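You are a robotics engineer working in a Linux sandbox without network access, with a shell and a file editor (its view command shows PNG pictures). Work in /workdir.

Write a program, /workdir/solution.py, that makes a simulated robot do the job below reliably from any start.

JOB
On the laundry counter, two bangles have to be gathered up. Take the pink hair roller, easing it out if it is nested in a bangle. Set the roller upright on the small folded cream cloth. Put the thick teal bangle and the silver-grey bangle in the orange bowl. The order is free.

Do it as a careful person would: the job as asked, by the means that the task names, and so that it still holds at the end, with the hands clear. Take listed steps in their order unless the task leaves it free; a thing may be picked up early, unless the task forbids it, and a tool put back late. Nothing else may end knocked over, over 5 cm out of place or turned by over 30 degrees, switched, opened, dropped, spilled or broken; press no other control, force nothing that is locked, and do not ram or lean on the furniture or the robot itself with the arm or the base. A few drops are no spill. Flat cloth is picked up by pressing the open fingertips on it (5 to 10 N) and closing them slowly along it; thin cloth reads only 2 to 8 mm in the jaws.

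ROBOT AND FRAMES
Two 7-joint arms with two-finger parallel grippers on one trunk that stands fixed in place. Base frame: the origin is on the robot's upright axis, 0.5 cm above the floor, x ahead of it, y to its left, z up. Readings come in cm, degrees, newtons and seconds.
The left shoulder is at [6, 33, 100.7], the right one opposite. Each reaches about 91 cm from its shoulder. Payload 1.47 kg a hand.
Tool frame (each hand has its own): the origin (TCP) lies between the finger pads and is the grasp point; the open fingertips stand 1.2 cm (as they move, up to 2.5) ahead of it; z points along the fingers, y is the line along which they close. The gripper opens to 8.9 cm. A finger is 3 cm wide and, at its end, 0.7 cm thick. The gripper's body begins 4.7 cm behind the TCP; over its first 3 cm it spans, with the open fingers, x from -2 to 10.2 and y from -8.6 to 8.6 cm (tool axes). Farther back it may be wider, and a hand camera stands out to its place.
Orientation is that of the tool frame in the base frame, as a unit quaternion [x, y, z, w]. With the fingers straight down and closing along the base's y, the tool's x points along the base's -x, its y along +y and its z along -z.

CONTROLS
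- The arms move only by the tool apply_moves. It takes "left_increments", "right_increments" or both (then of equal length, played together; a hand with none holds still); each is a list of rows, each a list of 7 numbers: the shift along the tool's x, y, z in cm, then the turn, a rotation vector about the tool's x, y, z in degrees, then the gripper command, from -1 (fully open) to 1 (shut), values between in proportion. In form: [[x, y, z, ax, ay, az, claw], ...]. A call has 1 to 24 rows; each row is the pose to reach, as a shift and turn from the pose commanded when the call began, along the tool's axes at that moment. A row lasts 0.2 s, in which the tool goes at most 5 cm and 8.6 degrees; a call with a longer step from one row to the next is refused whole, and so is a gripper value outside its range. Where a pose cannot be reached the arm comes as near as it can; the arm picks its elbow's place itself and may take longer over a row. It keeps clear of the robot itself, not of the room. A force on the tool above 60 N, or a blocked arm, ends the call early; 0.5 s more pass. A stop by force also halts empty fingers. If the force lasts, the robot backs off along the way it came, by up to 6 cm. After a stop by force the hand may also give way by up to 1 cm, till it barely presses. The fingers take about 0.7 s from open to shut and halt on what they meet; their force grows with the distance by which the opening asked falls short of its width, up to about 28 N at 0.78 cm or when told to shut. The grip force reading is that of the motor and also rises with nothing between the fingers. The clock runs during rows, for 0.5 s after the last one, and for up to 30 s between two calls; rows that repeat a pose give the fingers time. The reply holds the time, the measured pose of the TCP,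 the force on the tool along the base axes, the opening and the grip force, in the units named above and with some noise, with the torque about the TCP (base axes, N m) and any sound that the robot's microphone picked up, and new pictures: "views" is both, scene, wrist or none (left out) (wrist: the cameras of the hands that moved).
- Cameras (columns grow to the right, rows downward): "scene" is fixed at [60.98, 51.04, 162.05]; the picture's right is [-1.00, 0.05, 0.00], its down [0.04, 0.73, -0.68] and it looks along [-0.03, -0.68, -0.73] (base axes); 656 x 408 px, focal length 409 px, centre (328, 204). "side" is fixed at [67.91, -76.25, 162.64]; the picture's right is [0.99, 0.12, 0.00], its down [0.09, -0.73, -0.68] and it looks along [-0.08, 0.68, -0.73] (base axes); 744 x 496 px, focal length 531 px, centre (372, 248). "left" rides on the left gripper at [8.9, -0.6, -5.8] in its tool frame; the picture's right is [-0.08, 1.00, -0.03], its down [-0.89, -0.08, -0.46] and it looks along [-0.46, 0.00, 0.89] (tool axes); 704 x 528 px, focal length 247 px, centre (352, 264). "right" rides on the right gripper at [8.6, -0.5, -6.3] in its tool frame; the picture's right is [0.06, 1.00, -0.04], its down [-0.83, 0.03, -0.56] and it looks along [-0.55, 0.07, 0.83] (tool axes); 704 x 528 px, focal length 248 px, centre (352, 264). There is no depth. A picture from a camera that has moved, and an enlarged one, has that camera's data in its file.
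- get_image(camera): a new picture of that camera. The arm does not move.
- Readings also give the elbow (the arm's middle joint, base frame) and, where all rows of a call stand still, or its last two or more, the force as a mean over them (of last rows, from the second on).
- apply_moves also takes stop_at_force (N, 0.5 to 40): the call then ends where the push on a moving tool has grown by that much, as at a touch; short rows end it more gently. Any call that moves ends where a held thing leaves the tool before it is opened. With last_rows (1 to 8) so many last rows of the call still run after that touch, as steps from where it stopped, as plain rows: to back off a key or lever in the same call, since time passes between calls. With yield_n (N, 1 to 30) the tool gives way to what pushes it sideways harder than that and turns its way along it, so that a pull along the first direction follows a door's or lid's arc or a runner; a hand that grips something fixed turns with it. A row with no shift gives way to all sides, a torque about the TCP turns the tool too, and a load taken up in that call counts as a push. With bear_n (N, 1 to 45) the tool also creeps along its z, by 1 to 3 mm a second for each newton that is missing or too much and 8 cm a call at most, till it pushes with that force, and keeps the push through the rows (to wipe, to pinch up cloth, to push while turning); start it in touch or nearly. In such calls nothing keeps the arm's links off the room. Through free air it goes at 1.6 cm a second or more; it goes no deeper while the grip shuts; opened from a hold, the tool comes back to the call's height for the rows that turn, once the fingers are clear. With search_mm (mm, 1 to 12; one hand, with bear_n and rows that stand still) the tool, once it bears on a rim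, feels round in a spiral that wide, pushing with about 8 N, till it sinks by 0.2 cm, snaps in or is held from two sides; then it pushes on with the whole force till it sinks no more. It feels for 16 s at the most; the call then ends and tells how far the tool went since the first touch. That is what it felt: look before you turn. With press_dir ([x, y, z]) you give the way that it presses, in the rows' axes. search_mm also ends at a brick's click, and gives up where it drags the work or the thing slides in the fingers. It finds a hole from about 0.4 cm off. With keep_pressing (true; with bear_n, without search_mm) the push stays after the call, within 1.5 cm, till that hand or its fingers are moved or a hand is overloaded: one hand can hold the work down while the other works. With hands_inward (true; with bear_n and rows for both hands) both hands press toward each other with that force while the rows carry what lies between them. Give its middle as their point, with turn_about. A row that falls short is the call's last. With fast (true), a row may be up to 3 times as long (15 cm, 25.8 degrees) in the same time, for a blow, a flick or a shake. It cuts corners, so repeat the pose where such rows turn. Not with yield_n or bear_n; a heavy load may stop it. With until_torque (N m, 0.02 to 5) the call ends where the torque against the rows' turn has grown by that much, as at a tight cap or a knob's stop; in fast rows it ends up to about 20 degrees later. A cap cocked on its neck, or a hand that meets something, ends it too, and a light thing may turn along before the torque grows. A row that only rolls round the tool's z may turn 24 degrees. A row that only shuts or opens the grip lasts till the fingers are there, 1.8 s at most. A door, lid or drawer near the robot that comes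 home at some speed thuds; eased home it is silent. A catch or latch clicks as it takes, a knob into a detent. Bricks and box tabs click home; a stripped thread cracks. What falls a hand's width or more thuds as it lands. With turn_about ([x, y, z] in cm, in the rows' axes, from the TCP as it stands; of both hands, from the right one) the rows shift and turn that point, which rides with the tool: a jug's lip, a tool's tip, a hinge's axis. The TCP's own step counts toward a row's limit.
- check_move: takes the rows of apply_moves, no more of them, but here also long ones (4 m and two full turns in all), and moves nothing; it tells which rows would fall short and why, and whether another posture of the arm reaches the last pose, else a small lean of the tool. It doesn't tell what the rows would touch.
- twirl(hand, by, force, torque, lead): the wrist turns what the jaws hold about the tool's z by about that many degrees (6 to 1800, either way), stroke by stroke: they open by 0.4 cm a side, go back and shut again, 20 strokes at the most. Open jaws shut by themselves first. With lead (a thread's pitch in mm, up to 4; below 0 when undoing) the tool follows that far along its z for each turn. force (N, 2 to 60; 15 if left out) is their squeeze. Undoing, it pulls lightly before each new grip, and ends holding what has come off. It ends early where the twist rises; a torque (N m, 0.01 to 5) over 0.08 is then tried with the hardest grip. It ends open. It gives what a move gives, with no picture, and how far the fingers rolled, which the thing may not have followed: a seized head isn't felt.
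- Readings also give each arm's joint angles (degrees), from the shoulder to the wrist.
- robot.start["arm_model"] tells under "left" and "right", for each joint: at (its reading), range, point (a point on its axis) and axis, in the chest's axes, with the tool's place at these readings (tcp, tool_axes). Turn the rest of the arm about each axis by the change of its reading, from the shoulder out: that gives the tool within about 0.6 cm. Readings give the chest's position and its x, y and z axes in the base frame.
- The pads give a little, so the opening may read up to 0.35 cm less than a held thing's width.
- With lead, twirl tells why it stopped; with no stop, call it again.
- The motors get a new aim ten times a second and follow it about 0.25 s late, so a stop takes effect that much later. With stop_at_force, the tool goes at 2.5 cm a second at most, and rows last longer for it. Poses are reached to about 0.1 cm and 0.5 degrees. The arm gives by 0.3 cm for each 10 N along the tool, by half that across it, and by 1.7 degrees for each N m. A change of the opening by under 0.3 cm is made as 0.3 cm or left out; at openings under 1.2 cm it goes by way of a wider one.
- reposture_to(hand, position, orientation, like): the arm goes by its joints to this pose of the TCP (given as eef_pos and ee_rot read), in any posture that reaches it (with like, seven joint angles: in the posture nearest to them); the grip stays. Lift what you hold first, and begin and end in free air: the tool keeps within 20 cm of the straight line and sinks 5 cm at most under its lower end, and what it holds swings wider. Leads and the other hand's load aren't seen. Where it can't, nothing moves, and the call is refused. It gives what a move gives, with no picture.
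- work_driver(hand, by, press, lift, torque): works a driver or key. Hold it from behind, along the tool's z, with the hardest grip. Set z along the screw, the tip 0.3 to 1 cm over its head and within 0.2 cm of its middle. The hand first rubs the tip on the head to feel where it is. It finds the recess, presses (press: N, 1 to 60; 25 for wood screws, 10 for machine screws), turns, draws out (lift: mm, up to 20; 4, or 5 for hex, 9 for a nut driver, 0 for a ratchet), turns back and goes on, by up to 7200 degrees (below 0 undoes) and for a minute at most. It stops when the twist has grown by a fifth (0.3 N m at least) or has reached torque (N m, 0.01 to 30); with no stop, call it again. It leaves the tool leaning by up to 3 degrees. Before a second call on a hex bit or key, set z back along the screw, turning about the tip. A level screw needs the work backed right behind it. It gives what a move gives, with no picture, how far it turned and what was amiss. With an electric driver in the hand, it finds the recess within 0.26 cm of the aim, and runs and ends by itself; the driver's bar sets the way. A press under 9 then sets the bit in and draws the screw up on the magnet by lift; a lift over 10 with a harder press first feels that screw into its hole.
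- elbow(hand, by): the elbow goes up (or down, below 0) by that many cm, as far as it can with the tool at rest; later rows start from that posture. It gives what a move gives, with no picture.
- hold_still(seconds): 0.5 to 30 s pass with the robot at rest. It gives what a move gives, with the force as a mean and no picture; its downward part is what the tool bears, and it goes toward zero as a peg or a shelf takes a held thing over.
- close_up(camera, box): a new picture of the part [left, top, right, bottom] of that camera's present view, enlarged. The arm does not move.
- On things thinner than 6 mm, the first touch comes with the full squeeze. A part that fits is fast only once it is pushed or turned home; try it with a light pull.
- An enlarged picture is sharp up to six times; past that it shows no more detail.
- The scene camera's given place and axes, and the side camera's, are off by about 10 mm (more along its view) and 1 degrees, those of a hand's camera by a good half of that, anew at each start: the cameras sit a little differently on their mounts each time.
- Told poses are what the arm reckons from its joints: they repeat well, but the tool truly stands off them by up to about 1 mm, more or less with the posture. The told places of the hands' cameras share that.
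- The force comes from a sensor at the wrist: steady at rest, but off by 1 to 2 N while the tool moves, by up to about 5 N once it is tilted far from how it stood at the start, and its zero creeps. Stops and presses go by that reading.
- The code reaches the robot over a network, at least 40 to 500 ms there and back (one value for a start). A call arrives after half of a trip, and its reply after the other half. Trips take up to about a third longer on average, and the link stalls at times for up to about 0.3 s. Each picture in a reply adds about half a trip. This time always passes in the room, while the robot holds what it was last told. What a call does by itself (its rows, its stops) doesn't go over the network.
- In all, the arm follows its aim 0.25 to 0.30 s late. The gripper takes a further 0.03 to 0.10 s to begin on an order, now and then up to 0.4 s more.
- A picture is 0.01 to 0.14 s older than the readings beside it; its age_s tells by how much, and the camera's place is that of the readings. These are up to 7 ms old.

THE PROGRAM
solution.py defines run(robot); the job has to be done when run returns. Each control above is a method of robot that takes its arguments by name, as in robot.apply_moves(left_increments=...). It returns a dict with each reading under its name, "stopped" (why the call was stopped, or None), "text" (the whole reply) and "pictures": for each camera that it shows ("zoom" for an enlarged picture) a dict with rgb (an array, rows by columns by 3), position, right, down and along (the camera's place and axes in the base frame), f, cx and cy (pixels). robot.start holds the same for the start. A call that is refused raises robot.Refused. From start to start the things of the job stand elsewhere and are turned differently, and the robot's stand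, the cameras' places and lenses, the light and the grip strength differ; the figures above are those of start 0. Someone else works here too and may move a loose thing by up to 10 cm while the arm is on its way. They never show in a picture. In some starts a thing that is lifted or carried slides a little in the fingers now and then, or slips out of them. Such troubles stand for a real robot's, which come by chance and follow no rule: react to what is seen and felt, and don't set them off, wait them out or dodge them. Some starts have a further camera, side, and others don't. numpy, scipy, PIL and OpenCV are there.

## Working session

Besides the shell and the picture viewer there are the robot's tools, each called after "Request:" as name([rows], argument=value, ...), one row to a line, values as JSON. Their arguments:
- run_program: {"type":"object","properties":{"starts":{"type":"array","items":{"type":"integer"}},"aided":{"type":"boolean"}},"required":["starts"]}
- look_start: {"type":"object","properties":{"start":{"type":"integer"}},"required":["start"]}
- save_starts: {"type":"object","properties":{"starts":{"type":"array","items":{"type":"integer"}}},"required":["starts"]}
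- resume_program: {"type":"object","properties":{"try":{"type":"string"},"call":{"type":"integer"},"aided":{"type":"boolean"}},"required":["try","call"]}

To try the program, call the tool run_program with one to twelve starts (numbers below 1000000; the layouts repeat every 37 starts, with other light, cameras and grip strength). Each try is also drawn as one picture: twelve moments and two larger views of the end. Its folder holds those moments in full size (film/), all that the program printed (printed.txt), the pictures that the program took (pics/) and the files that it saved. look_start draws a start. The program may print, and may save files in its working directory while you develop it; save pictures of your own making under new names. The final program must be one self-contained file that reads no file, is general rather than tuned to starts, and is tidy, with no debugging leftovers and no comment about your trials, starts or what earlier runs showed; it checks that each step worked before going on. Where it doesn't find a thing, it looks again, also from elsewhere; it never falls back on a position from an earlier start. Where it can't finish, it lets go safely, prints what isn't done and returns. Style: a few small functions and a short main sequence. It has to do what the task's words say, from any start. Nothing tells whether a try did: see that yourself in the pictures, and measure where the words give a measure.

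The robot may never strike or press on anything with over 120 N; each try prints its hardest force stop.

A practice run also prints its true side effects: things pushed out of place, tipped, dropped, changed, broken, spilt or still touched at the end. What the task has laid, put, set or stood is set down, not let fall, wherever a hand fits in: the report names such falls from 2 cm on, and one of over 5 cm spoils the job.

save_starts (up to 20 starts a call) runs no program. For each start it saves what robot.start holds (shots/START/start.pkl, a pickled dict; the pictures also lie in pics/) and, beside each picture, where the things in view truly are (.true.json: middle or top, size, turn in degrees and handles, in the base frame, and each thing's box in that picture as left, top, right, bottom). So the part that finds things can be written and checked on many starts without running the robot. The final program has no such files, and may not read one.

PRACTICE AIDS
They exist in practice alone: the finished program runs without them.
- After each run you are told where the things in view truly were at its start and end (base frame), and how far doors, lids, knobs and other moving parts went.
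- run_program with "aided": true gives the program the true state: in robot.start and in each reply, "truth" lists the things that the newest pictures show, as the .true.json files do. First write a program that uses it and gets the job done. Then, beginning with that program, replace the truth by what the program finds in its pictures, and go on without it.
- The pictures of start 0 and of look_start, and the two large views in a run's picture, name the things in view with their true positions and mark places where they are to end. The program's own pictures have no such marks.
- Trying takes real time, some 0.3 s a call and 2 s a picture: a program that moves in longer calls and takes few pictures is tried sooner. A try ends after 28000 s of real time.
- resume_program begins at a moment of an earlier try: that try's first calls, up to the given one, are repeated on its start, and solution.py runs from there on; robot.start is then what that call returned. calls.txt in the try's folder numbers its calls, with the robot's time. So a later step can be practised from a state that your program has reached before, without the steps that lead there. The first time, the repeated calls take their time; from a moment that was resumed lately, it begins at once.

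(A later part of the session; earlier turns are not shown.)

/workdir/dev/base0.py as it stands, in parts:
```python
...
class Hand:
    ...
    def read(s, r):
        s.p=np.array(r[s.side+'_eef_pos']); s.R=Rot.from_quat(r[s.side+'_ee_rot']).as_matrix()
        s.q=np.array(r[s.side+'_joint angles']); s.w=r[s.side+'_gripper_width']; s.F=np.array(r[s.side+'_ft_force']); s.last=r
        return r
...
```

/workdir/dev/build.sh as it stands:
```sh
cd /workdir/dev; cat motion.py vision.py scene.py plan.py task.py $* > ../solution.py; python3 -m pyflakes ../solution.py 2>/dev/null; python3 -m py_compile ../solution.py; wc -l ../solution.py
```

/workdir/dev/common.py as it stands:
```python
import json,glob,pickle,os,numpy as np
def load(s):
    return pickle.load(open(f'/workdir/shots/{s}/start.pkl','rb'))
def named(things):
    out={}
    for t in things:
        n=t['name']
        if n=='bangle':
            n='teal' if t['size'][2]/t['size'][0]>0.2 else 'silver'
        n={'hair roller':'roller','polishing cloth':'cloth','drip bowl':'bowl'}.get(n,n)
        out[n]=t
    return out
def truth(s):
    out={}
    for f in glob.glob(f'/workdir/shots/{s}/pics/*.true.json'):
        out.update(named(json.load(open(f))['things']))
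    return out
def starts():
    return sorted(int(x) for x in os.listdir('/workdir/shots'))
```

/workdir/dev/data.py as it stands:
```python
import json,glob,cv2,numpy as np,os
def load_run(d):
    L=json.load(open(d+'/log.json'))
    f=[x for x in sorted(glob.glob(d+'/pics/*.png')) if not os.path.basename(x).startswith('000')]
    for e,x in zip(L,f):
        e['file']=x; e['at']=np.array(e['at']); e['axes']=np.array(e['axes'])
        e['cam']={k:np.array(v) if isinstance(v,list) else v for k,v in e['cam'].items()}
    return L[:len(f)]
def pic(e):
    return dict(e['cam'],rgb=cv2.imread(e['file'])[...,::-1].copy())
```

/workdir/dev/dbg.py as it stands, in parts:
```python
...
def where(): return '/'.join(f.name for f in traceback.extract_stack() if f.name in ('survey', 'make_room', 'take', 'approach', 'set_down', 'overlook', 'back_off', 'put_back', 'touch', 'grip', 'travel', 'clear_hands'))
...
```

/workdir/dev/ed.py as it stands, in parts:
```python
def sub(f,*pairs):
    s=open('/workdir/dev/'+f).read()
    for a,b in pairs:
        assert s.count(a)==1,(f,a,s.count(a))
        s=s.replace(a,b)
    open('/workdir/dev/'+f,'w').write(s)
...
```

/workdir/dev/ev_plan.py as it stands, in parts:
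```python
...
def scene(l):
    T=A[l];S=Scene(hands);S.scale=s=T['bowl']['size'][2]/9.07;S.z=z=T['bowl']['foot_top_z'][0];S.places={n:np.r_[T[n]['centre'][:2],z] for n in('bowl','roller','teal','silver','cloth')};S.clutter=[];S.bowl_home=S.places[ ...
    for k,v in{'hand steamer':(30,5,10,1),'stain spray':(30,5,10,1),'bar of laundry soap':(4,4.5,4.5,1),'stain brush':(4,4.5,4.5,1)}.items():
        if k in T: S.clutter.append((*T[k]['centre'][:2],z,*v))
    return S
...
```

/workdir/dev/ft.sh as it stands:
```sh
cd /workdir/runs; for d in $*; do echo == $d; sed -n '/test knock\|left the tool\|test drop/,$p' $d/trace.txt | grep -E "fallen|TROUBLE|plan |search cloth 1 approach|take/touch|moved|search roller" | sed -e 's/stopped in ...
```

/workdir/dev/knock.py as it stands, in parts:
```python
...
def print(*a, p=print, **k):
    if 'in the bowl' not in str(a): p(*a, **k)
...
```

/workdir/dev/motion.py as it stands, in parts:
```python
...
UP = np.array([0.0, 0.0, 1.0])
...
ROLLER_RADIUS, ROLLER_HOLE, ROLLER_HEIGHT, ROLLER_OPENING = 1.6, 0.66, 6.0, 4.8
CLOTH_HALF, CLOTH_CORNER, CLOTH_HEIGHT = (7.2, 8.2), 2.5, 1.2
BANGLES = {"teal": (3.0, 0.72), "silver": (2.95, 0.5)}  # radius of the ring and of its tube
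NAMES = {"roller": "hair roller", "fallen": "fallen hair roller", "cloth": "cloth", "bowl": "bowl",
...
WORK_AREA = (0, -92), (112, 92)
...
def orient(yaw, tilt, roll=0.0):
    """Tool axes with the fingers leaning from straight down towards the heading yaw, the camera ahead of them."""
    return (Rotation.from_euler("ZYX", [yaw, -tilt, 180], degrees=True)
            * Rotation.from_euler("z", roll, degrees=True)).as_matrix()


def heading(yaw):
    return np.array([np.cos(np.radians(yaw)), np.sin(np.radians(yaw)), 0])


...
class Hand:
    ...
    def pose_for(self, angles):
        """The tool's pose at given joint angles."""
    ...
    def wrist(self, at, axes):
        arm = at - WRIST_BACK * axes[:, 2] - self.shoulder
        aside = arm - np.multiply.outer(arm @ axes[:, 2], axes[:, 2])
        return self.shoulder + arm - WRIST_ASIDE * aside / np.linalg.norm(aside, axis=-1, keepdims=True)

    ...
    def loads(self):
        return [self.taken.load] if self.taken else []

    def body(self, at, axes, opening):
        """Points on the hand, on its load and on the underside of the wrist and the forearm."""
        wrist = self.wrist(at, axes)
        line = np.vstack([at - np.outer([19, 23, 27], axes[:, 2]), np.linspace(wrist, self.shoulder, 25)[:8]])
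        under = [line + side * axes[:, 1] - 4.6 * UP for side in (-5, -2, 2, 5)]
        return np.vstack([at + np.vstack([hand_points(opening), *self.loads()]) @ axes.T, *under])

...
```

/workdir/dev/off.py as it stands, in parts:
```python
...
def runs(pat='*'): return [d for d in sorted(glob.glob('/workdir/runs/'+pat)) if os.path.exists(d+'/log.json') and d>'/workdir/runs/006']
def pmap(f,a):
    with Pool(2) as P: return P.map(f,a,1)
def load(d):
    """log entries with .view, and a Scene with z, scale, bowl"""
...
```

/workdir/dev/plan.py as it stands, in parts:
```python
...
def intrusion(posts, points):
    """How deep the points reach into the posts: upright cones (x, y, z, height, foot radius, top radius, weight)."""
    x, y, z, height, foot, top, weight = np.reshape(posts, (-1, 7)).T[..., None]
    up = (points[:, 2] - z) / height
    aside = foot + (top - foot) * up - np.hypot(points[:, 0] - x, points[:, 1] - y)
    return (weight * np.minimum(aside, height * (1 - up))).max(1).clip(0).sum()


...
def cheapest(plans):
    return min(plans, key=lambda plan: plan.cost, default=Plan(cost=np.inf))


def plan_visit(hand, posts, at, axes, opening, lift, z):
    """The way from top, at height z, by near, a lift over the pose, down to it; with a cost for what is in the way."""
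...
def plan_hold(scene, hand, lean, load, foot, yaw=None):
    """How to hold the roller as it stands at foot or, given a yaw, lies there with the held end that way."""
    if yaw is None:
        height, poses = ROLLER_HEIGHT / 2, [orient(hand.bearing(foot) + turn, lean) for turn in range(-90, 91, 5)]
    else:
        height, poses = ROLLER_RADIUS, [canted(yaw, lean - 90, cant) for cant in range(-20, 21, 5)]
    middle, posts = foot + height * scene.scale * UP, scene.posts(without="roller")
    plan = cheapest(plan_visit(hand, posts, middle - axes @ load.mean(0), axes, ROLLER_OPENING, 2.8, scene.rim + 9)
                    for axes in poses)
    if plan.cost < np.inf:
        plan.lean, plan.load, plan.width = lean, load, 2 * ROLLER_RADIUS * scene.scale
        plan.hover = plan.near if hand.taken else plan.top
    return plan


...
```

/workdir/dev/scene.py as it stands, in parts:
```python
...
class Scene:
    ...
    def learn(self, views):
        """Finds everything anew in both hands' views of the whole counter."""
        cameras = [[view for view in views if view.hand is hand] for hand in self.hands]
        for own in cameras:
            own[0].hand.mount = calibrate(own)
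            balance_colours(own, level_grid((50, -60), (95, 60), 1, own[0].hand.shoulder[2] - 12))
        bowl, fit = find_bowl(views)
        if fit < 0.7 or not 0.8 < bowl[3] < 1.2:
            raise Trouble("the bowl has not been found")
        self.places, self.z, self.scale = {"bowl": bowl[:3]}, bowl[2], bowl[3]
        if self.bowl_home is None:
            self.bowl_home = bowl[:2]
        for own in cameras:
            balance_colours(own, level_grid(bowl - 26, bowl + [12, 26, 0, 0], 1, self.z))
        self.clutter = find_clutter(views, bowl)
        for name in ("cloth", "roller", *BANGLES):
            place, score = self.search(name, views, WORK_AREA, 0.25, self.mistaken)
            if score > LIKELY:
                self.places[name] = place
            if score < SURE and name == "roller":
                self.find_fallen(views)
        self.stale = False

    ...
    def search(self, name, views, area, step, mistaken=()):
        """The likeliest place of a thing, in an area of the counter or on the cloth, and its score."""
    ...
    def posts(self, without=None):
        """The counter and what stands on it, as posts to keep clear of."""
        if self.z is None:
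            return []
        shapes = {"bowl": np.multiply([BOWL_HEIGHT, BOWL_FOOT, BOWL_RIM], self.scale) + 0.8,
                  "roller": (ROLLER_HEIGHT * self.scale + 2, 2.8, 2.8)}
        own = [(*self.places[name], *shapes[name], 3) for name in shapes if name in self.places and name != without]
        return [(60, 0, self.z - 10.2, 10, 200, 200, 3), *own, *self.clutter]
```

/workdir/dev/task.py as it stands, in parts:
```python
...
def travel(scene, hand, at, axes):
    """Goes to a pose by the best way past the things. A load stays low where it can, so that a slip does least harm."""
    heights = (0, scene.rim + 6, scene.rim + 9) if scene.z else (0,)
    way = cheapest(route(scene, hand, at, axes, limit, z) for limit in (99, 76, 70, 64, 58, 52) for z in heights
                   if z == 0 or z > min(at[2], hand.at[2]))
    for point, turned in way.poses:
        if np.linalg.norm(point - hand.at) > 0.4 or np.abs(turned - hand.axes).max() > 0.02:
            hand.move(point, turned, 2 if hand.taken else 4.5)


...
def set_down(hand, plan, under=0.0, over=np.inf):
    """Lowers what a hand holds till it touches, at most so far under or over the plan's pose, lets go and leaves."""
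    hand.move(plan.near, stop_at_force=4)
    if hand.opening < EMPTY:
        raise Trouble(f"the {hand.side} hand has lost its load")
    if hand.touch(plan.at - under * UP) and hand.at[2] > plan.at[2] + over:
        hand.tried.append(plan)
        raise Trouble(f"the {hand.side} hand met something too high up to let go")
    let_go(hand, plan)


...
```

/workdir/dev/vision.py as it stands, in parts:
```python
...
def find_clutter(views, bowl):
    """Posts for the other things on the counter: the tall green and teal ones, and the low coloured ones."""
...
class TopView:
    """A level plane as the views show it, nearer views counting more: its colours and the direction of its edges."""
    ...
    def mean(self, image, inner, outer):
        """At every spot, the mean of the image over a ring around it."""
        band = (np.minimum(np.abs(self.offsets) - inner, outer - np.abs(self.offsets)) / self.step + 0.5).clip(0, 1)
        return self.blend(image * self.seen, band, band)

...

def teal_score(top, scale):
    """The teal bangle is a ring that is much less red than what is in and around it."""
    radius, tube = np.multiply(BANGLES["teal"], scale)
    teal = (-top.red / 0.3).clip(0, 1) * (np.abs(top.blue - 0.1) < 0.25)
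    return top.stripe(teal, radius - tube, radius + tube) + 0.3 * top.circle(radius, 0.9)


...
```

View /workdir/runs/032_start3829/film.png

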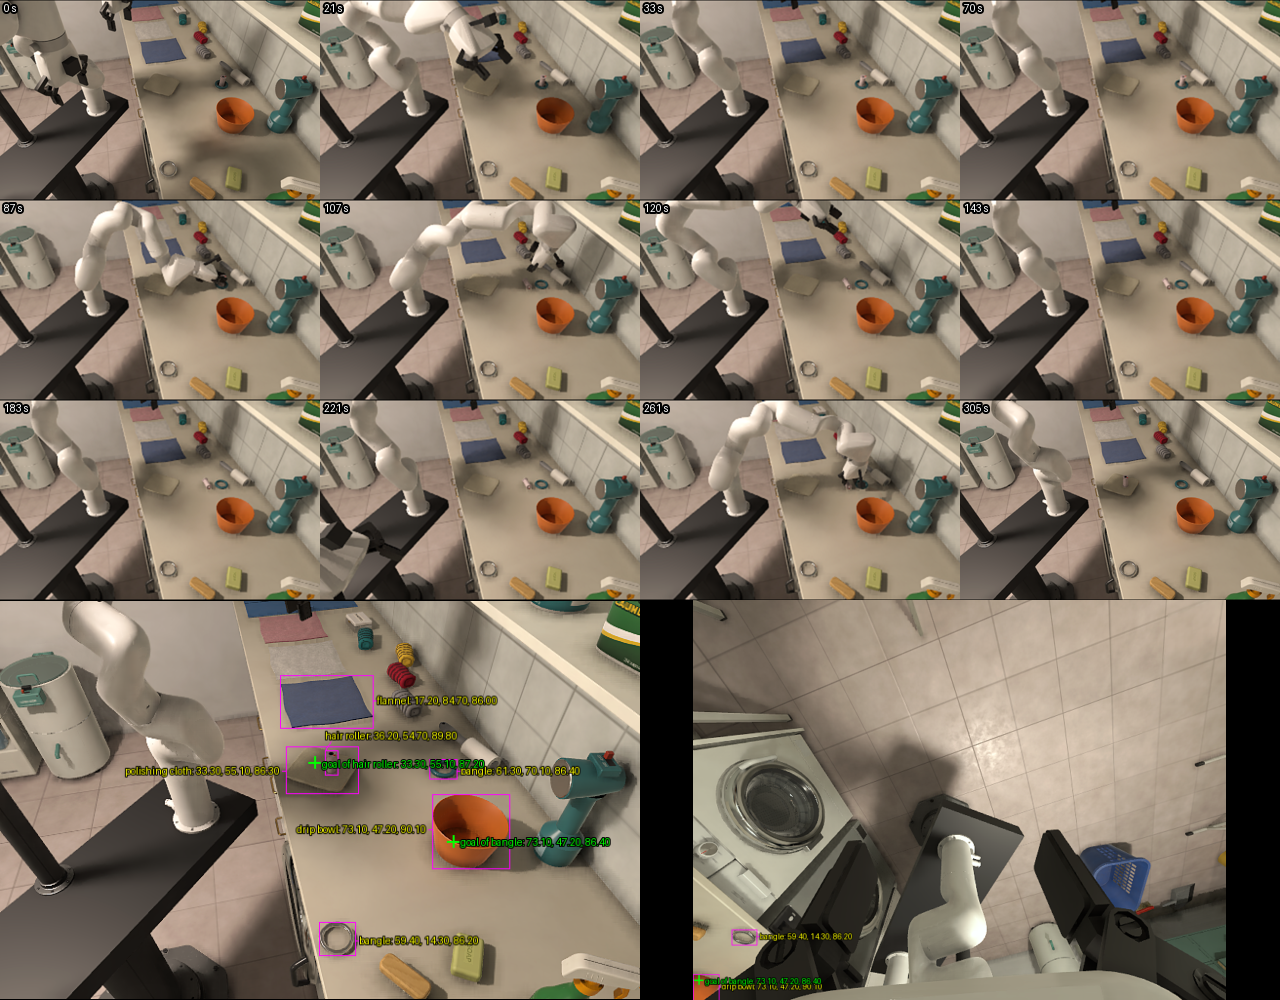

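```bash
cd /workdir/dev; cat off.py; cat ev_plan.py; ls ../runs | sed 's/_start/ /' | awk '{a[$1]=a[$1]" "$2} END{for(k in a) print k, a[k]}' | sort | tail -22
```

```text
"""offline helpers"""
import glob,pickle,os,sys,time
from data import *
exec(''.join(open('/workdir/dev/%s.py'%n).read() for n in ('motion','vision','scene','plan')))
from multiprocessing import Pool
np.set_printoptions(precision=2,suppress=True,linewidth=200,legacy='1.25')
cv2.setNumThreads(1)
def runs(pat='*'): return [d for d in sorted(glob.glob('/workdir/runs/'+pat)) if os.path.exists(d+'/log.json') and d>'/workdir/runs/006']
def pmap(f,a):
    with Pool(2) as P: return P.map(f,a,1)
def load(d):
    """log entries with .view, and a Scene with z, scale, bowl"""
    L=load_run(d);H={s:Plan(mount=np.zeros(6),tint=np.zeros(2),side=s,loads=lambda:[],shoulder=np.array([6,33*k,100.7])) for s,k in (('left',1),('right',-1))}
    def view(e):
        h=H[e['side']];h.at,h.axes,h.opening=e['at'],e['axes'],e['opening'];h.loads=lambda:[np.array(x) for x in e.get('loads',[])];return View(h,pic(e))
    f=d+'/cache.pkl'
    if not os.path.exists(f):
        n=12 if L[11]['tag']=='survey' else 10;vs=[view(e) for e in L[:n]]
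        for own in (vs[:n//2],vs[n//2:]):
            own[0].hand.mount=calibrate(own);balance_colours(own,level_grid((50,-60),(95,60),1,88.7))
        b,_=find_bowl(vs)
        for own in (vs[:n//2],vs[n//2:]): balance_colours(own,level_grid(b-26,b+[12,26,0,0],1,b[2]))
        pickle.dump(({s:(h.mount,h.tint) for s,h in H.items()},b),open(f,'wb'))
    c,b=pickle.load(open(f,'rb'))
    for s in H: H[s].mount,H[s].tint=c[s]
    S=Scene(list(H.values()));S.z,S.scale=b[2:];S.places['bowl']=b[:3]
    return L,view,S
from off import *
import common
robot=Plan(start=common.load(0));hands=[Hand(robot,'left'),Hand(robot,'right')]
A={l:T for l,s,T in pickle.load(open('layouts.pkl','rb')) if s<37}
for d in runs():
    T={}
    for e in json.load(open(d+'/log.json'))[::-1]: T.update(e['truth'])
    if 'bowl' in T: A[int(d.split('start')[1].split('_')[0])%37]=T
def info(p):
    if p.cost==np.inf: return 'NONE'
    h=p.hand;a=p.axes;tilt=np.degrees(np.arccos(-a[2,2]));yaw=np.degrees(np.arctan2(a[1,2],a[0,2]));roll=Rotation.from_matrix(orient(yaw,tilt).T@a).as_rotvec(degrees=True)[2]
    return f"{h.side[0]} c{p.cost:.1f} ({tilt:.0f},{yaw-h.bearing(p.at):.0f},{roll:.0f})"
def scene(l):
    T=A[l];S=Scene(hands);S.scale=s=T['bowl']['size'][2]/9.07;S.z=z=T['bowl']['foot_top_z'][0];S.places={n:np.r_[T[n]['centre'][:2],z] for n in('bowl','roller','teal','silver','cloth')};S.clutter=[];S.bowl_home=S.places['bowl'][:2]
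    for k,v in{'hand steamer':(30,5,10,1),'stain spray':(30,5,10,1),'bar of laundry soap':(4,4.5,4.5,1),'stain brush':(4,4.5,4.5,1)}.items():
        if k in T: S.clutter.append((*T[k]['centre'][:2],z,*v))
    return S
def base(l):
    S=scene(l);s,z=S.scale,S.z
    t=time.time();p=plan_roller_move(S,S.places['roller']);o=f"{l} roller {info(p)}";S.places['roller']=S.cloth_top()
    for n in BANGLES:
        p=plan_bangle_move(S,n);o+=f" | {n} {info(p)}"
        if p.cost<np.inf:
            q=plan_lay(S,p.hand,n,p.load);G=(q.at+p.load@q.axes.T)[:,2]-z-.3-BANGLES[n][1]*s;o+=f" lay {info(q)} {G.mean():.1f}/{G.min():.1f}"
    return o+f" {time.time()-t:.0f}s"
def fallen(l):
    rng=np.random.default_rng(l);o=str(l)
    for k in range(5):
        S=scene(l);P=S.places;r=P.pop('roller');P['fallen']=r+rng.uniform(.15,1)*(P['cloth']-r)+rng.uniform(0,5)*heading(rng.uniform(0,360));S.top_yaw=rng.uniform(0,360)
        if S.on_cloth(P['fallen'],8): P['fallen'][2]+=1.2
        if level_distance(P['fallen'],P['bowl'])<9: continue
        t=time.time();p=plan_fallen_move(S)
        o+=' | d%.0f b%.0f '%(min(level_distance(P['fallen'],h.shoulder) for h in hands),level_distance(P['fallen'],P['bowl']))+('NONE' if p.cost==np.inf else '%s%.1f L%d%s'%(p.hand.side[0],p.cost,p.lean,' s%d'%p.swing if p.lean>90 else ''))
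    return o
def moved(l):
    rng=np.random.default_rng(l);o=str(l)
    for n in ('bowl','cloth','silver','teal'):
        o+=' '+n
        for k in range(4):
            for _ in range(200):
                S=scene(l);P=S.places;p=P[n]+rng.uniform(5,10)*heading(rng.uniform(0,360));r=dict(bowl=8,cloth=8,silver=4,teal=4)
                if all(level_distance(p,P[m])>r[m]+r[n]+1 for m in r if m!=n) and all(level_distance(p,c)>r[n]+5 for c in S.clutter):break
            P[n]=p
            if n=='teal': P['roller']=p
            c=[plan_roller_move(S,S.places['roller']).cost] if n in('cloth','teal') else []
            P['roller']=S.cloth_top()
            c+=[plan_bangle_move(S,m).cost for m in BANGLES if n in(m,'bowl')]
            o+=' %.0f'%max(c)
    return o
def seq(S,names=('roller','teal','silver')):
    P=S.places;o=''
    for n in ('roller','teal','silver'):
        f=(lambda:plan_roller_move(S,S.places['roller'])) if n=='roller' else (lambda:plan_bangle_move(S,n))
        if n in names:
            c=f().cost;o+=' %s%.1f'%(n[0],c)
            if c>EASY_COST:
                t=time.time();g=better_bowl_place(S,f)
                if g is None: o+='[stay]'
                else: L=level_distance(g,P['bowl']);P['bowl']=g;o+='[slide %.0f home %.0f -> %.1f %.0fs]'%(L,level_distance(g,S.bowl_home),f().cost,time.time()-t)
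        if n=='roller': P[n]=S.cloth_top()
        else: del P[n]
    return o
def plain(l): return str(l)+seq(scene(l))
def upset(l):
    rng=np.random.default_rng(l+100);o=str(l)
    for n,names in (('bowl','roller teal silver'),)*3+(('cloth','roller'),('silver','silver'),('teal','roller teal')):
        for _ in range(200):
            S=scene(l);P=S.places;p=P[n]+rng.uniform(5,10)*heading(rng.uniform(0,360));r=dict(bowl=7.5,cloth=8,silver=4,teal=4)
            if all(level_distance(p,P[m])>(r[m]+r[n])*S.scale+.5 for m in r if m!=n) and all(level_distance(p,c)>r[n]+5 for c in S.clutter):break
        P[n]=p
        if n=='teal': P['roller']=p
        q=seq(S,names)
        if '[' in q: o+=' || '+n+'@%.0f'%min(level_distance(p,h.shoulder) for h in hands)+q
    print(o,flush=True);return ''
if __name__=='__main__':
    for o in pmap(globals()[sys.argv[1]],[int(a) for a in sys.argv[2:]] or range(37)): print(o)
011  2019 2023 2024 2025 2027 2028
012  2020 2021 2022 2026 2030 2032
013  2031 2033 2034 2041 2047 2057 2058 2069
014  3700 3701 3702 3703 3704 3705 3706 3707 3708 3709 3710 3711
015  3712 3713 3714 3715 3716 3717 3718 3719 3720 3721 3722 3723
016  3724 3725 3726 3727 3728 3729 3730 3731 3732 3733 3734 3735
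017  3736 3740 3743 3753 3758 3759 3763 3771
018  3749 3753 3760 3796
019  1999 2014 3701 3708 3743 3753
020  3737 3742 3750
021  3753
022  3753
023  3753
024  3742
025  7400 7401 7402 7403 7404 7405 7406 7407 7408 7409 7410 7411
026  3800 3801 3802 3803 3804 3805
027  3805 3806 3807 3808 3809 3810
028  3811 3812 3814 3816 3818 3821
029  3811 3812 3814 3816 3818 3821
030  3811 3812 3814 3816
031  3818 3821 3822 3823 3825 3827
032  3822 3823 3827 3828 3829
```

```bash
cd /workdir/dev; cat > ev_edge.py <<'E'
from off import *
def tops(d):
    f=d+'/top.pkl'
    if not os.path.exists(f):
        L,view,S=load(d);vs=[view(e) for e in L[:12]]
        t=TopView(vs,*WORK_AREA,0.5,S.z)
        pickle.dump((dict(grid=t.grid,slopes=t.slopes,edges=t.edges,seen=t.seen,light=t.light,red=t.red,blue=t.blue),S.places['bowl'],S.scale,L[-1]['truth'],L[11]['truth']),open(f,'wb'))
    t,*r=pickle.load(open(f,'rb'));return Plan(**t),*r
def edge(top,bowl):
    found=[]
    for yaw in range(-70,71):
        behind=(top.grid@heading(yaw)).ravel()
        prof,bins=np.histogram(behind,np.arange(25,75,1.0),weights=(top.slopes/np.exp(1j*np.radians(yaw))).real.ravel())
        found+=[(abs(p),yaw,b+.5,p) for p,b in zip(prof,bins)]
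    found.sort(reverse=True);b=found[0]
    return b,next(f for f in found if abs(f[1]-b[1])>8 or abs(f[2]-b[2])>8)
def one(d):
    top,bowl,s,T,T0=tops(d);b,r=edge(top,bowl)
    im=np.exp(top.light).clip(0,255).astype(np.uint8);im=np.dstack([im]*3)
    beh=top.grid@heading(b[1])-b[2]
    im[(np.abs(beh)<.3)&(top.grid[...,1]%20<6)]=(0,0,255);im[np.abs(beh-36*s)<.3]=(255,0,0)
    sh=[b[2]+36*s-np.array([6,y,0])@heading(b[1]) for y in (33,-33)]
    return '%s L%d s%.2f best %.0f yaw %d at %.1f (%.0f) rival %.0f %d %.0f | shelf from shoulders %.0f %.0f bowl behind %.0f'%(d[-4:],int(d[-4:])%37,s,*b,*r[:3],*sh,(bowl@heading(b[1])-b[2])/s),cv2.resize(im[::-1,::-1],None,fx=.8,fy=.8,interpolation=cv2.INTER_AREA)
if __name__=='__main__':
    R=pmap(one,runs('01[456]*')+runs('017*3736'))
    for o,_ in R: print(o)
    I=[i for _,i in R];I+=[0*I[0]]*3
    cv2.imwrite('m1.jpg',np.vstack([np.hstack(I[k:k+5]) for k in range(0,40,5)]))
E
python3 ev_edge.py
```

```text
3700 L0 s0.95 best 307 yaw -6 at 49.5 (307) rival 240 -5 58 | shelf from shoulders 81 74 bowl behind 43
3701 L1 s1.08 best 279 yaw -5 at 50.5 (279) rival 275 0 30 | shelf from shoulders 86 80 bowl behind 30
3702 L2 s1.06 best 289 yaw 0 at 29.5 (-289) rival 279 -4 52 | shelf from shoulders 62 62 bowl behind 45
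3703 L3 s1.06 best 218 yaw 49 at 51.5 (218) rival 201 -1 32 | shelf from shoulders 61 111 bowl behind 28
3704 L4 s1.04 best 266 yaw 0 at 27.5 (-266) rival 221 3 52 | shelf from shoulders 59 59 bowl behind 47
3705 L5 s0.92 best 243 yaw 6 at 55.5 (243) rival 160 0 38 | shelf from shoulders 79 86 bowl behind 19
3706 L6 s0.94 best 373 yaw 4 at 48.5 (373) rival 221 5 58 | shelf from shoulders 74 78 bowl behind 45
3707 L7 s1.03 best 305 yaw 4 at 50.5 (305) rival 244 1 28 | shelf from shoulders 79 84 bowl behind 31
3708 L8 s0.96 best 224 yaw 2 at 53.5 (224) rival 192 1 38 | shelf from shoulders 81 83 bowl behind 32
3709 L9 s0.95 best 221 yaw -1 at 51.5 (221) rival 163 -2 40 | shelf from shoulders 80 79 bowl behind 32
3710 L10 s0.94 best 314 yaw 3 at 48.5 (314) rival 198 5 58 | shelf from shoulders 75 78 bowl behind 31
3711 L11 s1.02 best 319 yaw 4 at 48.5 (319) rival 271 0 28 | shelf from shoulders 77 82 bowl behind 28
3712 L12 s0.95 best 263 yaw 1 at 53.5 (263) rival 183 -1 38 | shelf from shoulders 81 82 bowl behind 34
3713 L13 s0.97 best 372 yaw 6 at 53.5 (372) rival 159 0 38 | shelf from shoulders 79 86 bowl behind 31
3714 L14 s1.05 best 293 yaw -6 at 45.5 (293) rival 287 0 28 | shelf from shoulders 81 74 bowl behind 13
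3715 L15 s0.93 best 328 yaw 4 at 49.5 (328) rival 216 1 38 | shelf from shoulders 75 79 bowl behind 34
3716 L16 s0.93 best 246 yaw 4 at 55.5 (246) rival 194 -1 36 | shelf from shoulders 81 85 bowl behind 29
3717 L17 s1.06 best 245 yaw 0 at 29.5 (-245) rival 215 1 50 | shelf from shoulders 62 62 bowl behind 51
3718 L18 s0.96 best 213 yaw 42 at 48.5 (213) rival 194 1 28 | shelf from shoulders 57 101 bowl behind 39
3719 L19 s1.04 best 273 yaw 1 at 27.5 (-273) rival 260 -7 52 | shelf from shoulders 58 59 bowl behind 53
3720 L20 s1.05 best 249 yaw 5 at 49.5 (249) rival 239 -1 28 | shelf from shoulders 78 84 bowl behind 28
3721 L21 s0.93 best 272 yaw 6 at 49.5 (272) rival 176 3 36 | shelf from shoulders 74 81 bowl behind 30
3722 L22 s0.94 best 239 yaw 4 at 52.5 (239) rival 175 1 38 | shelf from shoulders 78 83 bowl behind 39
3723 L23 s0.97 best 263 yaw 3 at 47.5 (263) rival 159 0 26 | shelf from shoulders 75 78 bowl behind 41
3724 L24 s1.03 best 274 yaw 48 at 51.5 (274) rival 239 0 30 | shelf from shoulders 60 109 bowl behind 40
3725 L25 s0.96 best 290 yaw -7 at 53.5 (290) rival 165 -3 38 | shelf from shoulders 86 78 bowl behind 36
3726 L26 s0.96 best 320 yaw -6 at 54.5 (320) rival 174 -5 64 | shelf from shoulders 86 80 bowl behind 29
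3727 L27 s0.96 best 344 yaw 5 at 50.5 (344) rival 179 3 38 | shelf from shoulders 76 82 bowl behind 30
3728 L28 s1.06 best 209 yaw 48 at 50.5 (209) rival 192 -2 32 | shelf from shoulders 60 109 bowl behind 43
3729 L29 s1.04 best 299 yaw 0 at 28.5 (-299) rival 270 -3 50 | shelf from shoulders 60 60 bowl behind 56
3730 L30 s0.94 best 246 yaw -1 at 56.5 (246) rival 206 0 26 | shelf from shoulders 85 84 bowl behind 30
3731 L31 s1.04 best 257 yaw -6 at 48.5 (257) rival 247 2 28 | shelf from shoulders 83 76 bowl behind 29
3732 L32 s0.95 best 287 yaw -6 at 51.5 (287) rival 163 -5 60 | shelf from shoulders 83 76 bowl behind 34
3733 L33 s1.04 best 346 yaw -3 at 48.5 (346) rival 236 1 28 | shelf from shoulders 82 78 bowl behind 19
3734 L34 s1.05 best 271 yaw -2 at 46.5 (271) rival 218 -1 28 | shelf from shoulders 79 77 bowl behind 42
3735 L35 s1.06 best 328 yaw -44 at 47.5 (328) rival 179 -1 32 | shelf from shoulders 104 58 bowl behind 45
3736 L36 s0.96 best 191 yaw 3 at 52.5 (191) rival 190 1 38 | shelf from shoulders 79 83 bowl behind 29
```

View /workdir/dev/m1.jpg

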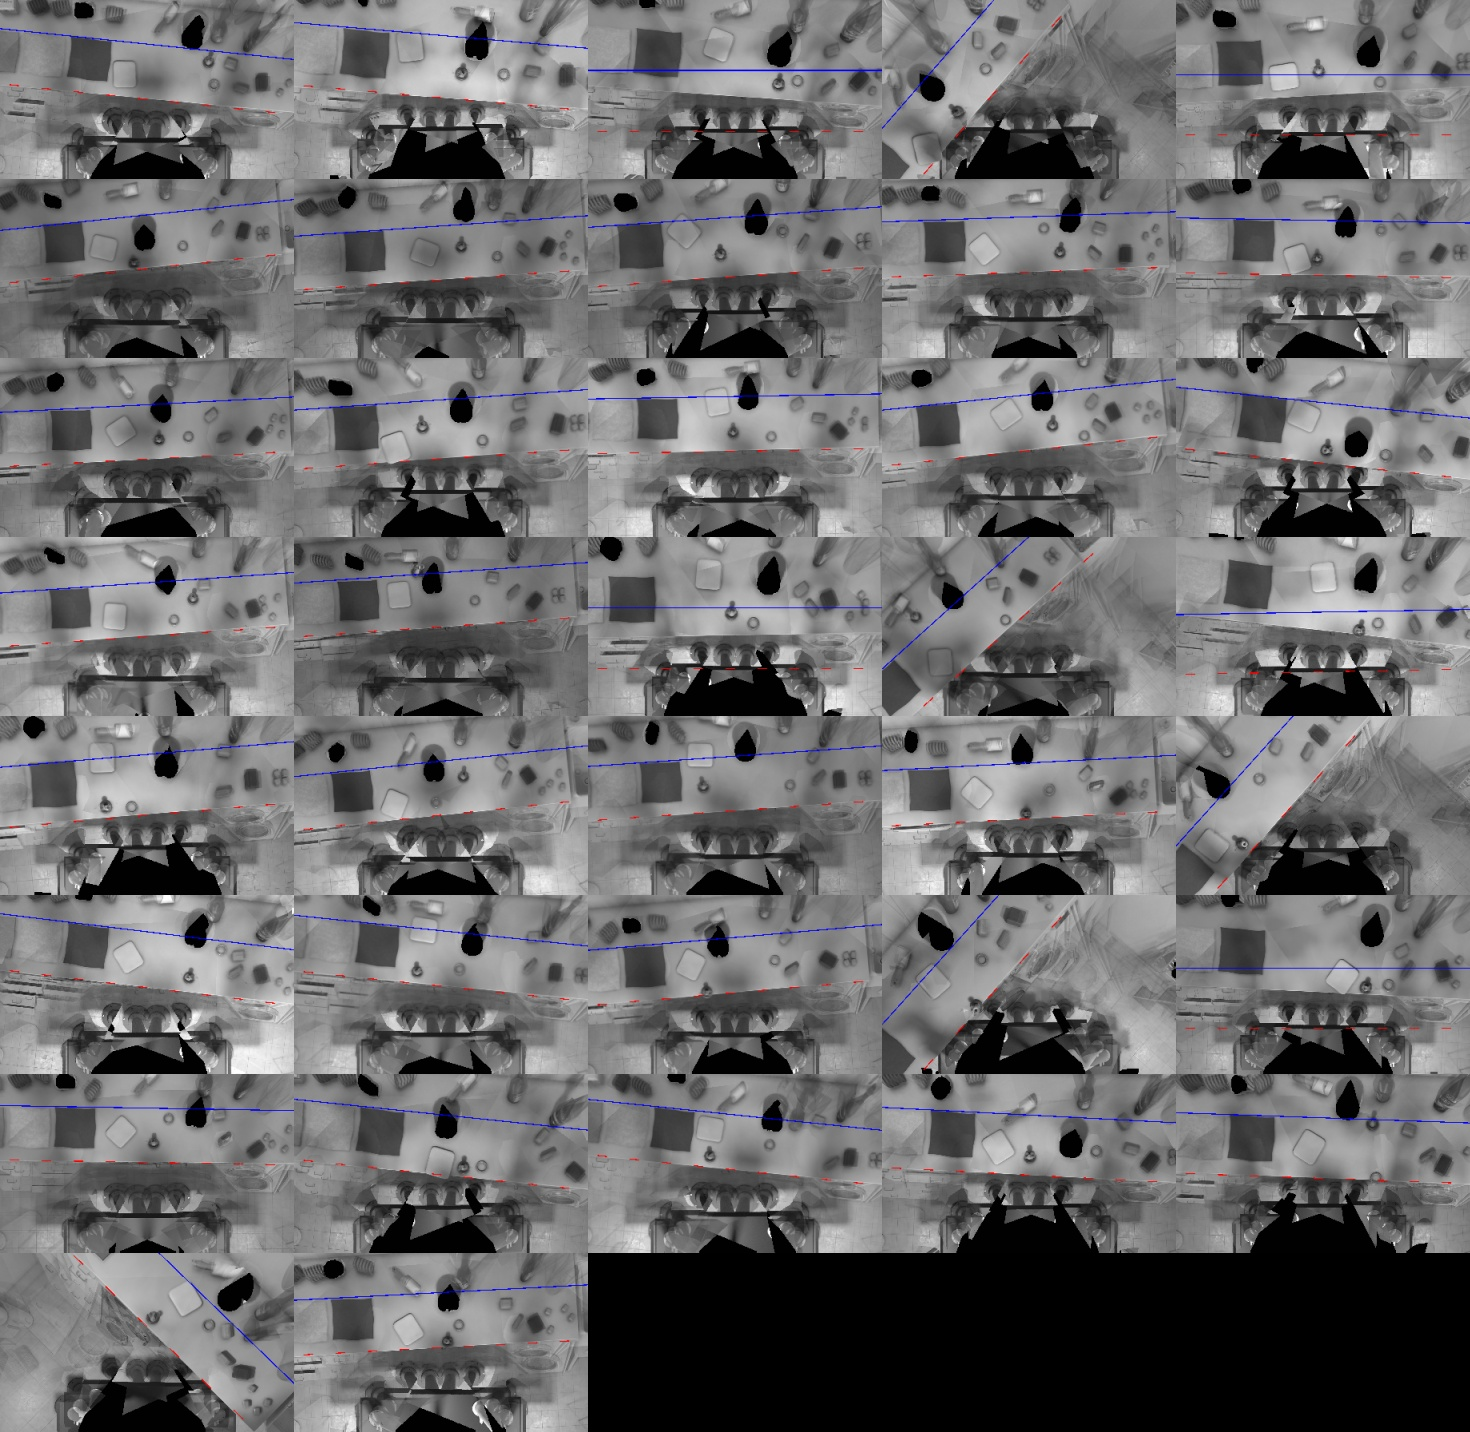

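```bash
cd /workdir/dev; cat > ev_shelf.py <<'E'
from off import *
import common,re
robot=Plan(start=common.load(0));H={'l':Hand(robot,'left'),'r':Hand(robot,'right')}
E={3:(49,51.5),18:(42,48.5),24:(48,51.5),28:(48,50.5),35:(-44,47.5)}
def joints(h,q):
    m=h.model;P=np.array(m['point']+[m['tcp']],float)
    for i in range(6,-1,-1):
        R=Rotation.from_rotvec(np.array(m['axis'][i])*(q[i]-m['at'][i]),degrees=True);P[i+1:]=m['point'][i]+R.apply(P[i+1:]-m['point'][i])
    return P+h.chest
for d in runs():
    n=int(d.split('start')[1].split('_')[0]);l=n%37
    if l not in E or d<'/workdir/runs/010': continue
    t=open(d+'/trace.txt').read();b=re.search(r'search bowl 12 survey \[([^\]]*)\]',t)
    if not b: continue
    _,_,z,s=map(float,b[1].split());w=heading(E[l][0]);front=E[l][1]+36*s;under=z+48*s;out=[]
    for m in re.finditer(r'    ([lr]) t ([\d.]+) (\S*) \[.*? q \[([^\]]*)\] (.*)',t):
        h=H[m[1]];q=np.array(m[4].split(),float);P=joints(h,q);at,ax=h.pose_for(q)
        pts=np.array([P[3],P[4],at-24.7*ax[:,2]]);c=np.c_[pts@w-front,pts[:,2]-under]
        dist=np.hypot(np.minimum(c[:,0],0),np.where(c[:,1]<0,c[:,1],np.maximum(c[:,1]-3,0)))
        out.append((dist.min(),m[2],m[3],c.round(1).tolist(),'BLOCKED' if 'blocked' in m[5] else ''))
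    out.sort();print(d[-13:],'L',l,*['%.1f %s %s %s %s'%o for o in out[:1]+[o for o in out[1:] if o[4] or n==3829 and o[0]<7]],sep='\n    ' if n==3829 else ' ')
E
python3 ev_shelf.py
```

```text
010_start2001 L 3 22.6 156.4 set_down [[-58.3, -14.8], [-25.5, -15.3], [-19.0, -12.2]] 
010_start2016 L 18 6.9 82.2 take/grip [[-44.5, -3.7], [-10.1, -9.4], [-3.3, -6.1]] 
012_start2022 L 24 11.8 218.9 approach/travel [[-44.4, -14.3], [-11.1, -13.8], [-4.2, -11.1]] 
012_start2026 L 28 15.6 255.1 approach/travel [[-40.3, -31.7], [-12.1, -18.9], [-6.5, -14.2]] 
013_start2033 L 35 13.1 132.8 approach/travel [[-36.0, -27.3], [-8.0, -16.9], [-3.2, -12.7]] 
014_start3703 L 3 23.0 205.6 set_down [[-58.5, -14.2], [-25.7, -15.9], [-19.3, -12.4]] 
015_start3718 L 18 6.5 61.8 take/approach/travel [[-44.5, -3.9], [-10.0, -8.9], [-3.2, -5.7]] 
016_start3724 L 24 12.9 192.9 approach/travel [[-43.2, -14.5], [-12.6, -13.8], [-7.0, -10.8]] 
016_start3728 L 28 15.1 178.7 approach/travel [[-37.3, -30.4], [-10.6, -18.3], [-6.5, -13.6]] 
016_start3735 L 35 12.7 146.2 set_down [[-36.1, -26.1], [-7.8, -16.5], [-2.9, -12.4]] 
017_start3740 L 3 23.6 187.8 set_down [[-58.8, -14.7], [-26.0, -16.4], [-19.6, -13.1]] 
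026_start3802 L 28 11.0 178.5 back_off [[-38.3, -27.4], [-7.8, -10.0], [-0.5, -11.0]] 
027_start3809 L 35 22.0 213.9 set_down [[-41.7, -23.7], [-22.0, -15.1], [-18.8, -11.4]] 
029_start3814 L 3 30.2 25.8 survey/travel [[-68.3, -15.6], [-37.6, 0.4], [-30.2, 1.6]] 
030_start3814 L 3 13.1 551.8 take/grip [[-49.1, -17.1], [-15.7, -8.0], [-8.6, -9.9]] 
032_start3829
    L
    18
    1.9 178.0 take/approach/travel [[-42.4, -4.9], [-8.7, -0.8], [-1.4, -1.3]] BLOCKED
    3.3 247.9 take/approach/travel [[-43.5, -4.4], [-9.4, -2.1], [-2.1, -2.6]] BLOCKED
    4.2 251.1 take/approach/travel [[-38.6, -7.8], [-5.1, -3.7], [2.2, -4.2]] 
    4.2 254.2 take/grip [[-38.6, -7.8], [-5.1, -3.7], [2.2, -4.2]] 
    5.6 102.8 set_down [[-36.0, -10.1], [-4.9, -4.3], [1.9, -5.6]] 
    5.7 106.7 travel [[-34.2, -12.6], [-2.4, -5.1], [4.5, -7.2]] BLOCKED
```

```bash
cd /workdir/dev; cat > /tmp/t2.py <<'E'
import sys; sys.path.insert(0,'/workdir/dev')
from off import *
import re
for d in runs('0[23][0-9]*'):
    if d<'/workdir/runs/026': continue
    t=open(d+'/trace.txt').read()
    for m in re.finditer(r'plan fallen (\w+) cost (\S+) tilt (\S+) turn (\S+) roll (\S+) \[([^\]]*)\] lean (\d+)',t):
        rest=t[m.end():];nxt=rest.find('plan fallen');rest=rest[:nxt] if nxt>0 else rest
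        a=orient(0,float(m[3]),float(m[5]));cant=np.degrees(np.arcsin(a[2,1]))
        k=re.search(r'take/touch \[([^\]]*)\]',rest);g=re.findall(r'take/grip \[[^\]]*\] w (\S+)',rest)
        if not k: continue
        print(d[-13:],'lean',m[7],'cant %3.0f'%cant,'touch-plan %.2f'%(float(k[1].split()[2])-float(m[6].split()[2])),g[-1],'LOST' if 'left the tool' in rest or 'lost its' in rest else '',[x[x.find('in tool'):] for x in re.findall('moved roller.*',rest)][:2])
E
python3 /tmp/t2.py
```

```text
026_start3802 lean 62 cant  15 touch-plan -0.37 3.39  []
026_start3804 lean 100 cant  -5 touch-plan 0.03 3.0  []
026_start3804 lean 62 cant  20 touch-plan 0.57 3.0  ['in tool [-1.6 -0.4  3. ] -> [-1.6 -0.1  3.1]']
027_start3806 lean 62 cant  20 touch-plan 0.28 3.03 LOST ['in tool [-1.9 -0.2  3.4] -> [-0.4 -3.   6.4]']
027_start3806 lean 74 cant  20 touch-plan -0.02 3.0  ['in tool [-2.1  0.   2.3] -> [-2.5 -0.   2.5]']
030_start3811 lean 100 cant   0 touch-plan -0.29 3.03  []
030_start3811 lean 130 cant   5 touch-plan -0.05 3.03  []
030_start3811 lean 75 cant  10 touch-plan 0.21 3.03  []
030_start3812 lean 75 cant  20 touch-plan 1.28 3.39  ['in tool [-1.7 -0.1  3. ] -> [-1.7 -0.1  4. ]']
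030_start3814 lean 100 cant   0 touch-plan -0.32 3.32  []
030_start3814 lean 100 cant -10 touch-plan -0.09 3.35  []
030_start3814 lean 75 cant -15 touch-plan 0.13 3.35  []
030_start3816 lean 75 cant  -0 touch-plan -0.30 2.88  []
031_start3818 lean 115 cant   0 touch-plan 0.19 3.26  ['in tool [-3.2 -0.1  0.6] -> [-3.4  0.7  1.4]']
031_start3818 lean 75 cant  15 touch-plan 0.11 3.26  ['in tool [-1.7  0.   2.3] -> [-1.8 -0.2  2.9]', 'in tool [-1.8 -0.2  2.9] -> [-1.9 -0.5  3.1]']
031_start3821 lean 115 cant   0 touch-plan 0.30 2.91  []
031_start3821 lean 75 cant  -0 touch-plan -0.69 2.91  ['in tool [-2.1  0.   1.4] -> [-2.7  0.   0.3]']
031_start3822 lean 75 cant  -5 touch-plan 0.14 3.23  ['in tool [-1.9  0.   2. ] -> [-2.1 -0.   2.3]', 'in tool [-2.   0.   2.3] -> [-2.5  0.   2.3]']
031_start3823 lean 130 cant -15 touch-plan 0.35 2.99  []
031_start3823 lean 130 cant  20 touch-plan 0.54 2.99  []
031_start3823 lean 130 cant   0 touch-plan -0.38 2.96  ['in tool [-2.3  0.   0.1] -> [-2.5  0.   0.5]']
031_start3825 lean 75 cant  10 touch-plan 0.82 3.35  []
031_start3827 lean 115 cant  15 touch-plan 0.65 2.91  ['in tool [-2.8 -0.   1. ] -> [-3.  -0.1  1.2]']
031_start3827 lean 75 cant  20 touch-plan 0.87 2.96  ['in tool [-1.4 -0.   2.6] -> [-1.3 -0.1  2.8]', 'in tool [-1.4 -0.1  2.8] -> [-1.8  0.   2.9]']
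032_start3822 lean 75 cant  -0 touch-plan -0.12 3.23  ['in tool [-1.9  0.1  1.5] -> [-2.3  0.2  0.9]']
032_start3823 lean 75 cant -10 touch-plan 0.39 2.99  ['in tool [-1.5  0.   2.2] -> [-2.4  0.1  2.6]']
032_start3827 lean 75 cant  20 touch-plan 0.46 2.91 LOST ['in tool [-1.6 -0.   2.5] -> [-0.4  6.3  8.3]', 'in tool [-0.4  6.3  8.3] -> [-0.2  5.8  8.1]']
032_start3828 lean 130 cant -20 touch-plan 0.31 3.4  []
032_start3828 lean 75 cant  15 touch-plan 0.18 3.36  []
032_start3829 lean 75 cant  -0 touch-plan -0.37 3.04  ['in tool [-1.9 -0.1  1.8] -> [-1.6 -0.2  3.5]', 'in tool [-1.6 -0.2  3.5] -> [-2.1 -0.1  3.7]']
```

```bash
cd /workdir/dev; python3 - <<'E'
from ed import *
sub('motion.py',
('''BANGLES = {''','''SHELF_BACK, SHELF_UP = 36, 48  # the wall shelf's lower front edge, from the counter's front edge
BANGLES = {'''),
('''        """Points on the hand, on its load and on the underside of the wrist and the forearm."""''',
 '''        """Points on the hand and its load, under the wrist and the forearm, and on top of the wrist."""'''),
('''*self.loads()]) @ axes.T, *under])''','''*self.loads()]) @ axes.T, *under, line[[1, 3]] + 6 * UP])'''))
sub('vision.py',
('''def teal_score(top, scale):''','''def find_shelf(views, z, scale):
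    """A huge hanging post for the shelf, placed by the counter's front edge: the longest step from dark to bright."""
    top, yaws, distances = TopView(views, *WORK_AREA, 0.5, z), np.arange(-70, 71), np.arange(40, 70)
    steps = np.array([np.histogram(top.grid @ heading(yaw), distances,
                                   weights=(top.slopes / np.exp(1j * np.radians(yaw))).real)[0] for yaw in yaws])
    row, column = np.unravel_index(steps.argmax(), steps.shape)
    x, y, _ = (distances[column] + SHELF_BACK * scale + 10000) * heading(yaws[row])
    return x, y, z + SHELF_UP * scale + 50, -50, 10004.5, 10004.5, 3


def teal_score(top, scale):'''))
sub('scene.py',
('''        self.clutter = find_clutter(views, bowl)
''','''        self.clutter = [*find_clutter(views, bowl), find_shelf(views, self.z, self.scale)]
'''),
('"""The counter and what stands on it, as posts to keep clear of."""','"""The counter, what stands on it and the shelf over it, as posts to keep clear of."""'))
sub('plan.py',
('np.minimum(aside, height * (1 - up))','np.minimum(aside, np.abs(height) * (1 - up))'),
('''    plan = cheapest(plan_visit(hand, posts, middle - axes @ load.mean(0), axes, ROLLER_OPENING, 2.8, scene.rim + 9)
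                    for axes in poses)
''','''    z, plans = scene.rim + (9 if yaw is None else 5), []
    for axes in poses:
        plans.append(plan_visit(hand, posts, middle - axes @ load.mean(0), axes, ROLLER_OPENING, 2.8, z))
        plans[-1].cost += 15 * axes[2, 1] ** 2  # a canted hand grips less deeply
    plan = cheapest(plans)
'''))
sub('task.py',
('for limit in (99, 76, 70, 64, 58, 52) for z in heights','for limit in (99, 76, 70, 64, 58, 52, 45) for z in heights'))
E
sh build.sh dbg.py knock.py; python3 undefined.py | grep -v "unused local"; cat motion.py vision.py scene.py plan.py task.py | awk 'length>120'
cat > ev_edge2.py <<'E'
from off import *
def one(d):
    L,view,S=load(d);vs=[view(e) for e in L[:12]];t=time.time()
    p=find_shelf(vs,S.z,S.scale)
    return int(d.split('start')[1].split('_')[0])%37,round(np.degrees(np.arctan2(p[1],p[0]))),round(np.hypot(*p[:2])-10000-36*S.scale),p,time.time()-t
R=pmap(one,runs('01[3-8]*')+runs('02[67]*')+runs('03[012]*'))
for l in range(37): print(l,[r[1:3] for r in R if r[0]==l],end=' ; ')
print(np.mean([r[4] for r in R]))
pickle.dump({r[0]:r[3] for r in R},open('shelves.pkl','wb'))
E
timeout 560 python3 ev_edge2.py
```

```text
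1259 ../solution.py
unused globals {'_', 'sys', 'run'}
        return np.vstack([at + np.vstack([hand_points(opening), *self.loads()]) @ axes.T, *under, line[[1, 3]] + 6 * UP])
0 [(-6, 49), (-5, 49)] ; 1 [(-5, 50), (-5, 50)] ; 2 [(-4, 51)] ; 3 [(49, 51), (48, 52), (49, 52)] ; 4 [(3, 51)] ; 5 [(6, 55), (5, 55)] ; 6 [(4, 48), (4, 48), (4, 48)] ; 7 [(4, 50), (4, 50)] ; 8 [(2, 53)] ; 9 [(-1, 51)] ; 10 [(3, 48), (3, 47)] ; 11 [(4, 48), (4, 48), (4, 48)] ; 12 [(1, 53), (1, 53), (1, 53), (1, 53), (1, 53)] ; 13 [(6, 53)] ; 14 [(-6, 45), (-6, 45)] ; 15 [(4, 49)] ; 16 [(4, 55), (4, 54), (4, 54), (4, 54), (4, 54)] ; 17 [(1, 49), (3, 50)] ; 18 [(42, 48), (42, 48)] ; 19 [(-7, 52)] ; 20 [(5, 49)] ; 21 [(6, 49), (6, 48)] ; 22 [(4, 52), (4, 52), (4, 52), (4, 52)] ; 23 [(3, 47), (3, 47), (3, 47)] ; 24 [(48, 51)] ; 25 [(-7, 53)] ; 26 [(-6, 54), (-6, 54), (-6, 54)] ; 27 [(5, 50), (5, 50)] ; 28 [(48, 50), (49, 50)] ; 29 [(-3, 50), (-3, 50)] ; 30 [(-1, 56), (-1, 56)] ; 31 [(-6, 48), (-6, 48), (-6, 48)] ; 32 [(-6, 51), (-6, 51)] ; 33 [(-3, 47), (-3, 48), (-3, 48)] ; 34 [(-3, 46), (-2, 46), (-3, 46), (-2, 46)] ; 35 [(-44, 47), (-44, 47), (-44, 47)] ; 36 [(3, 52), (3, 52), (4, 51)] ; 0.8920625146613064
```

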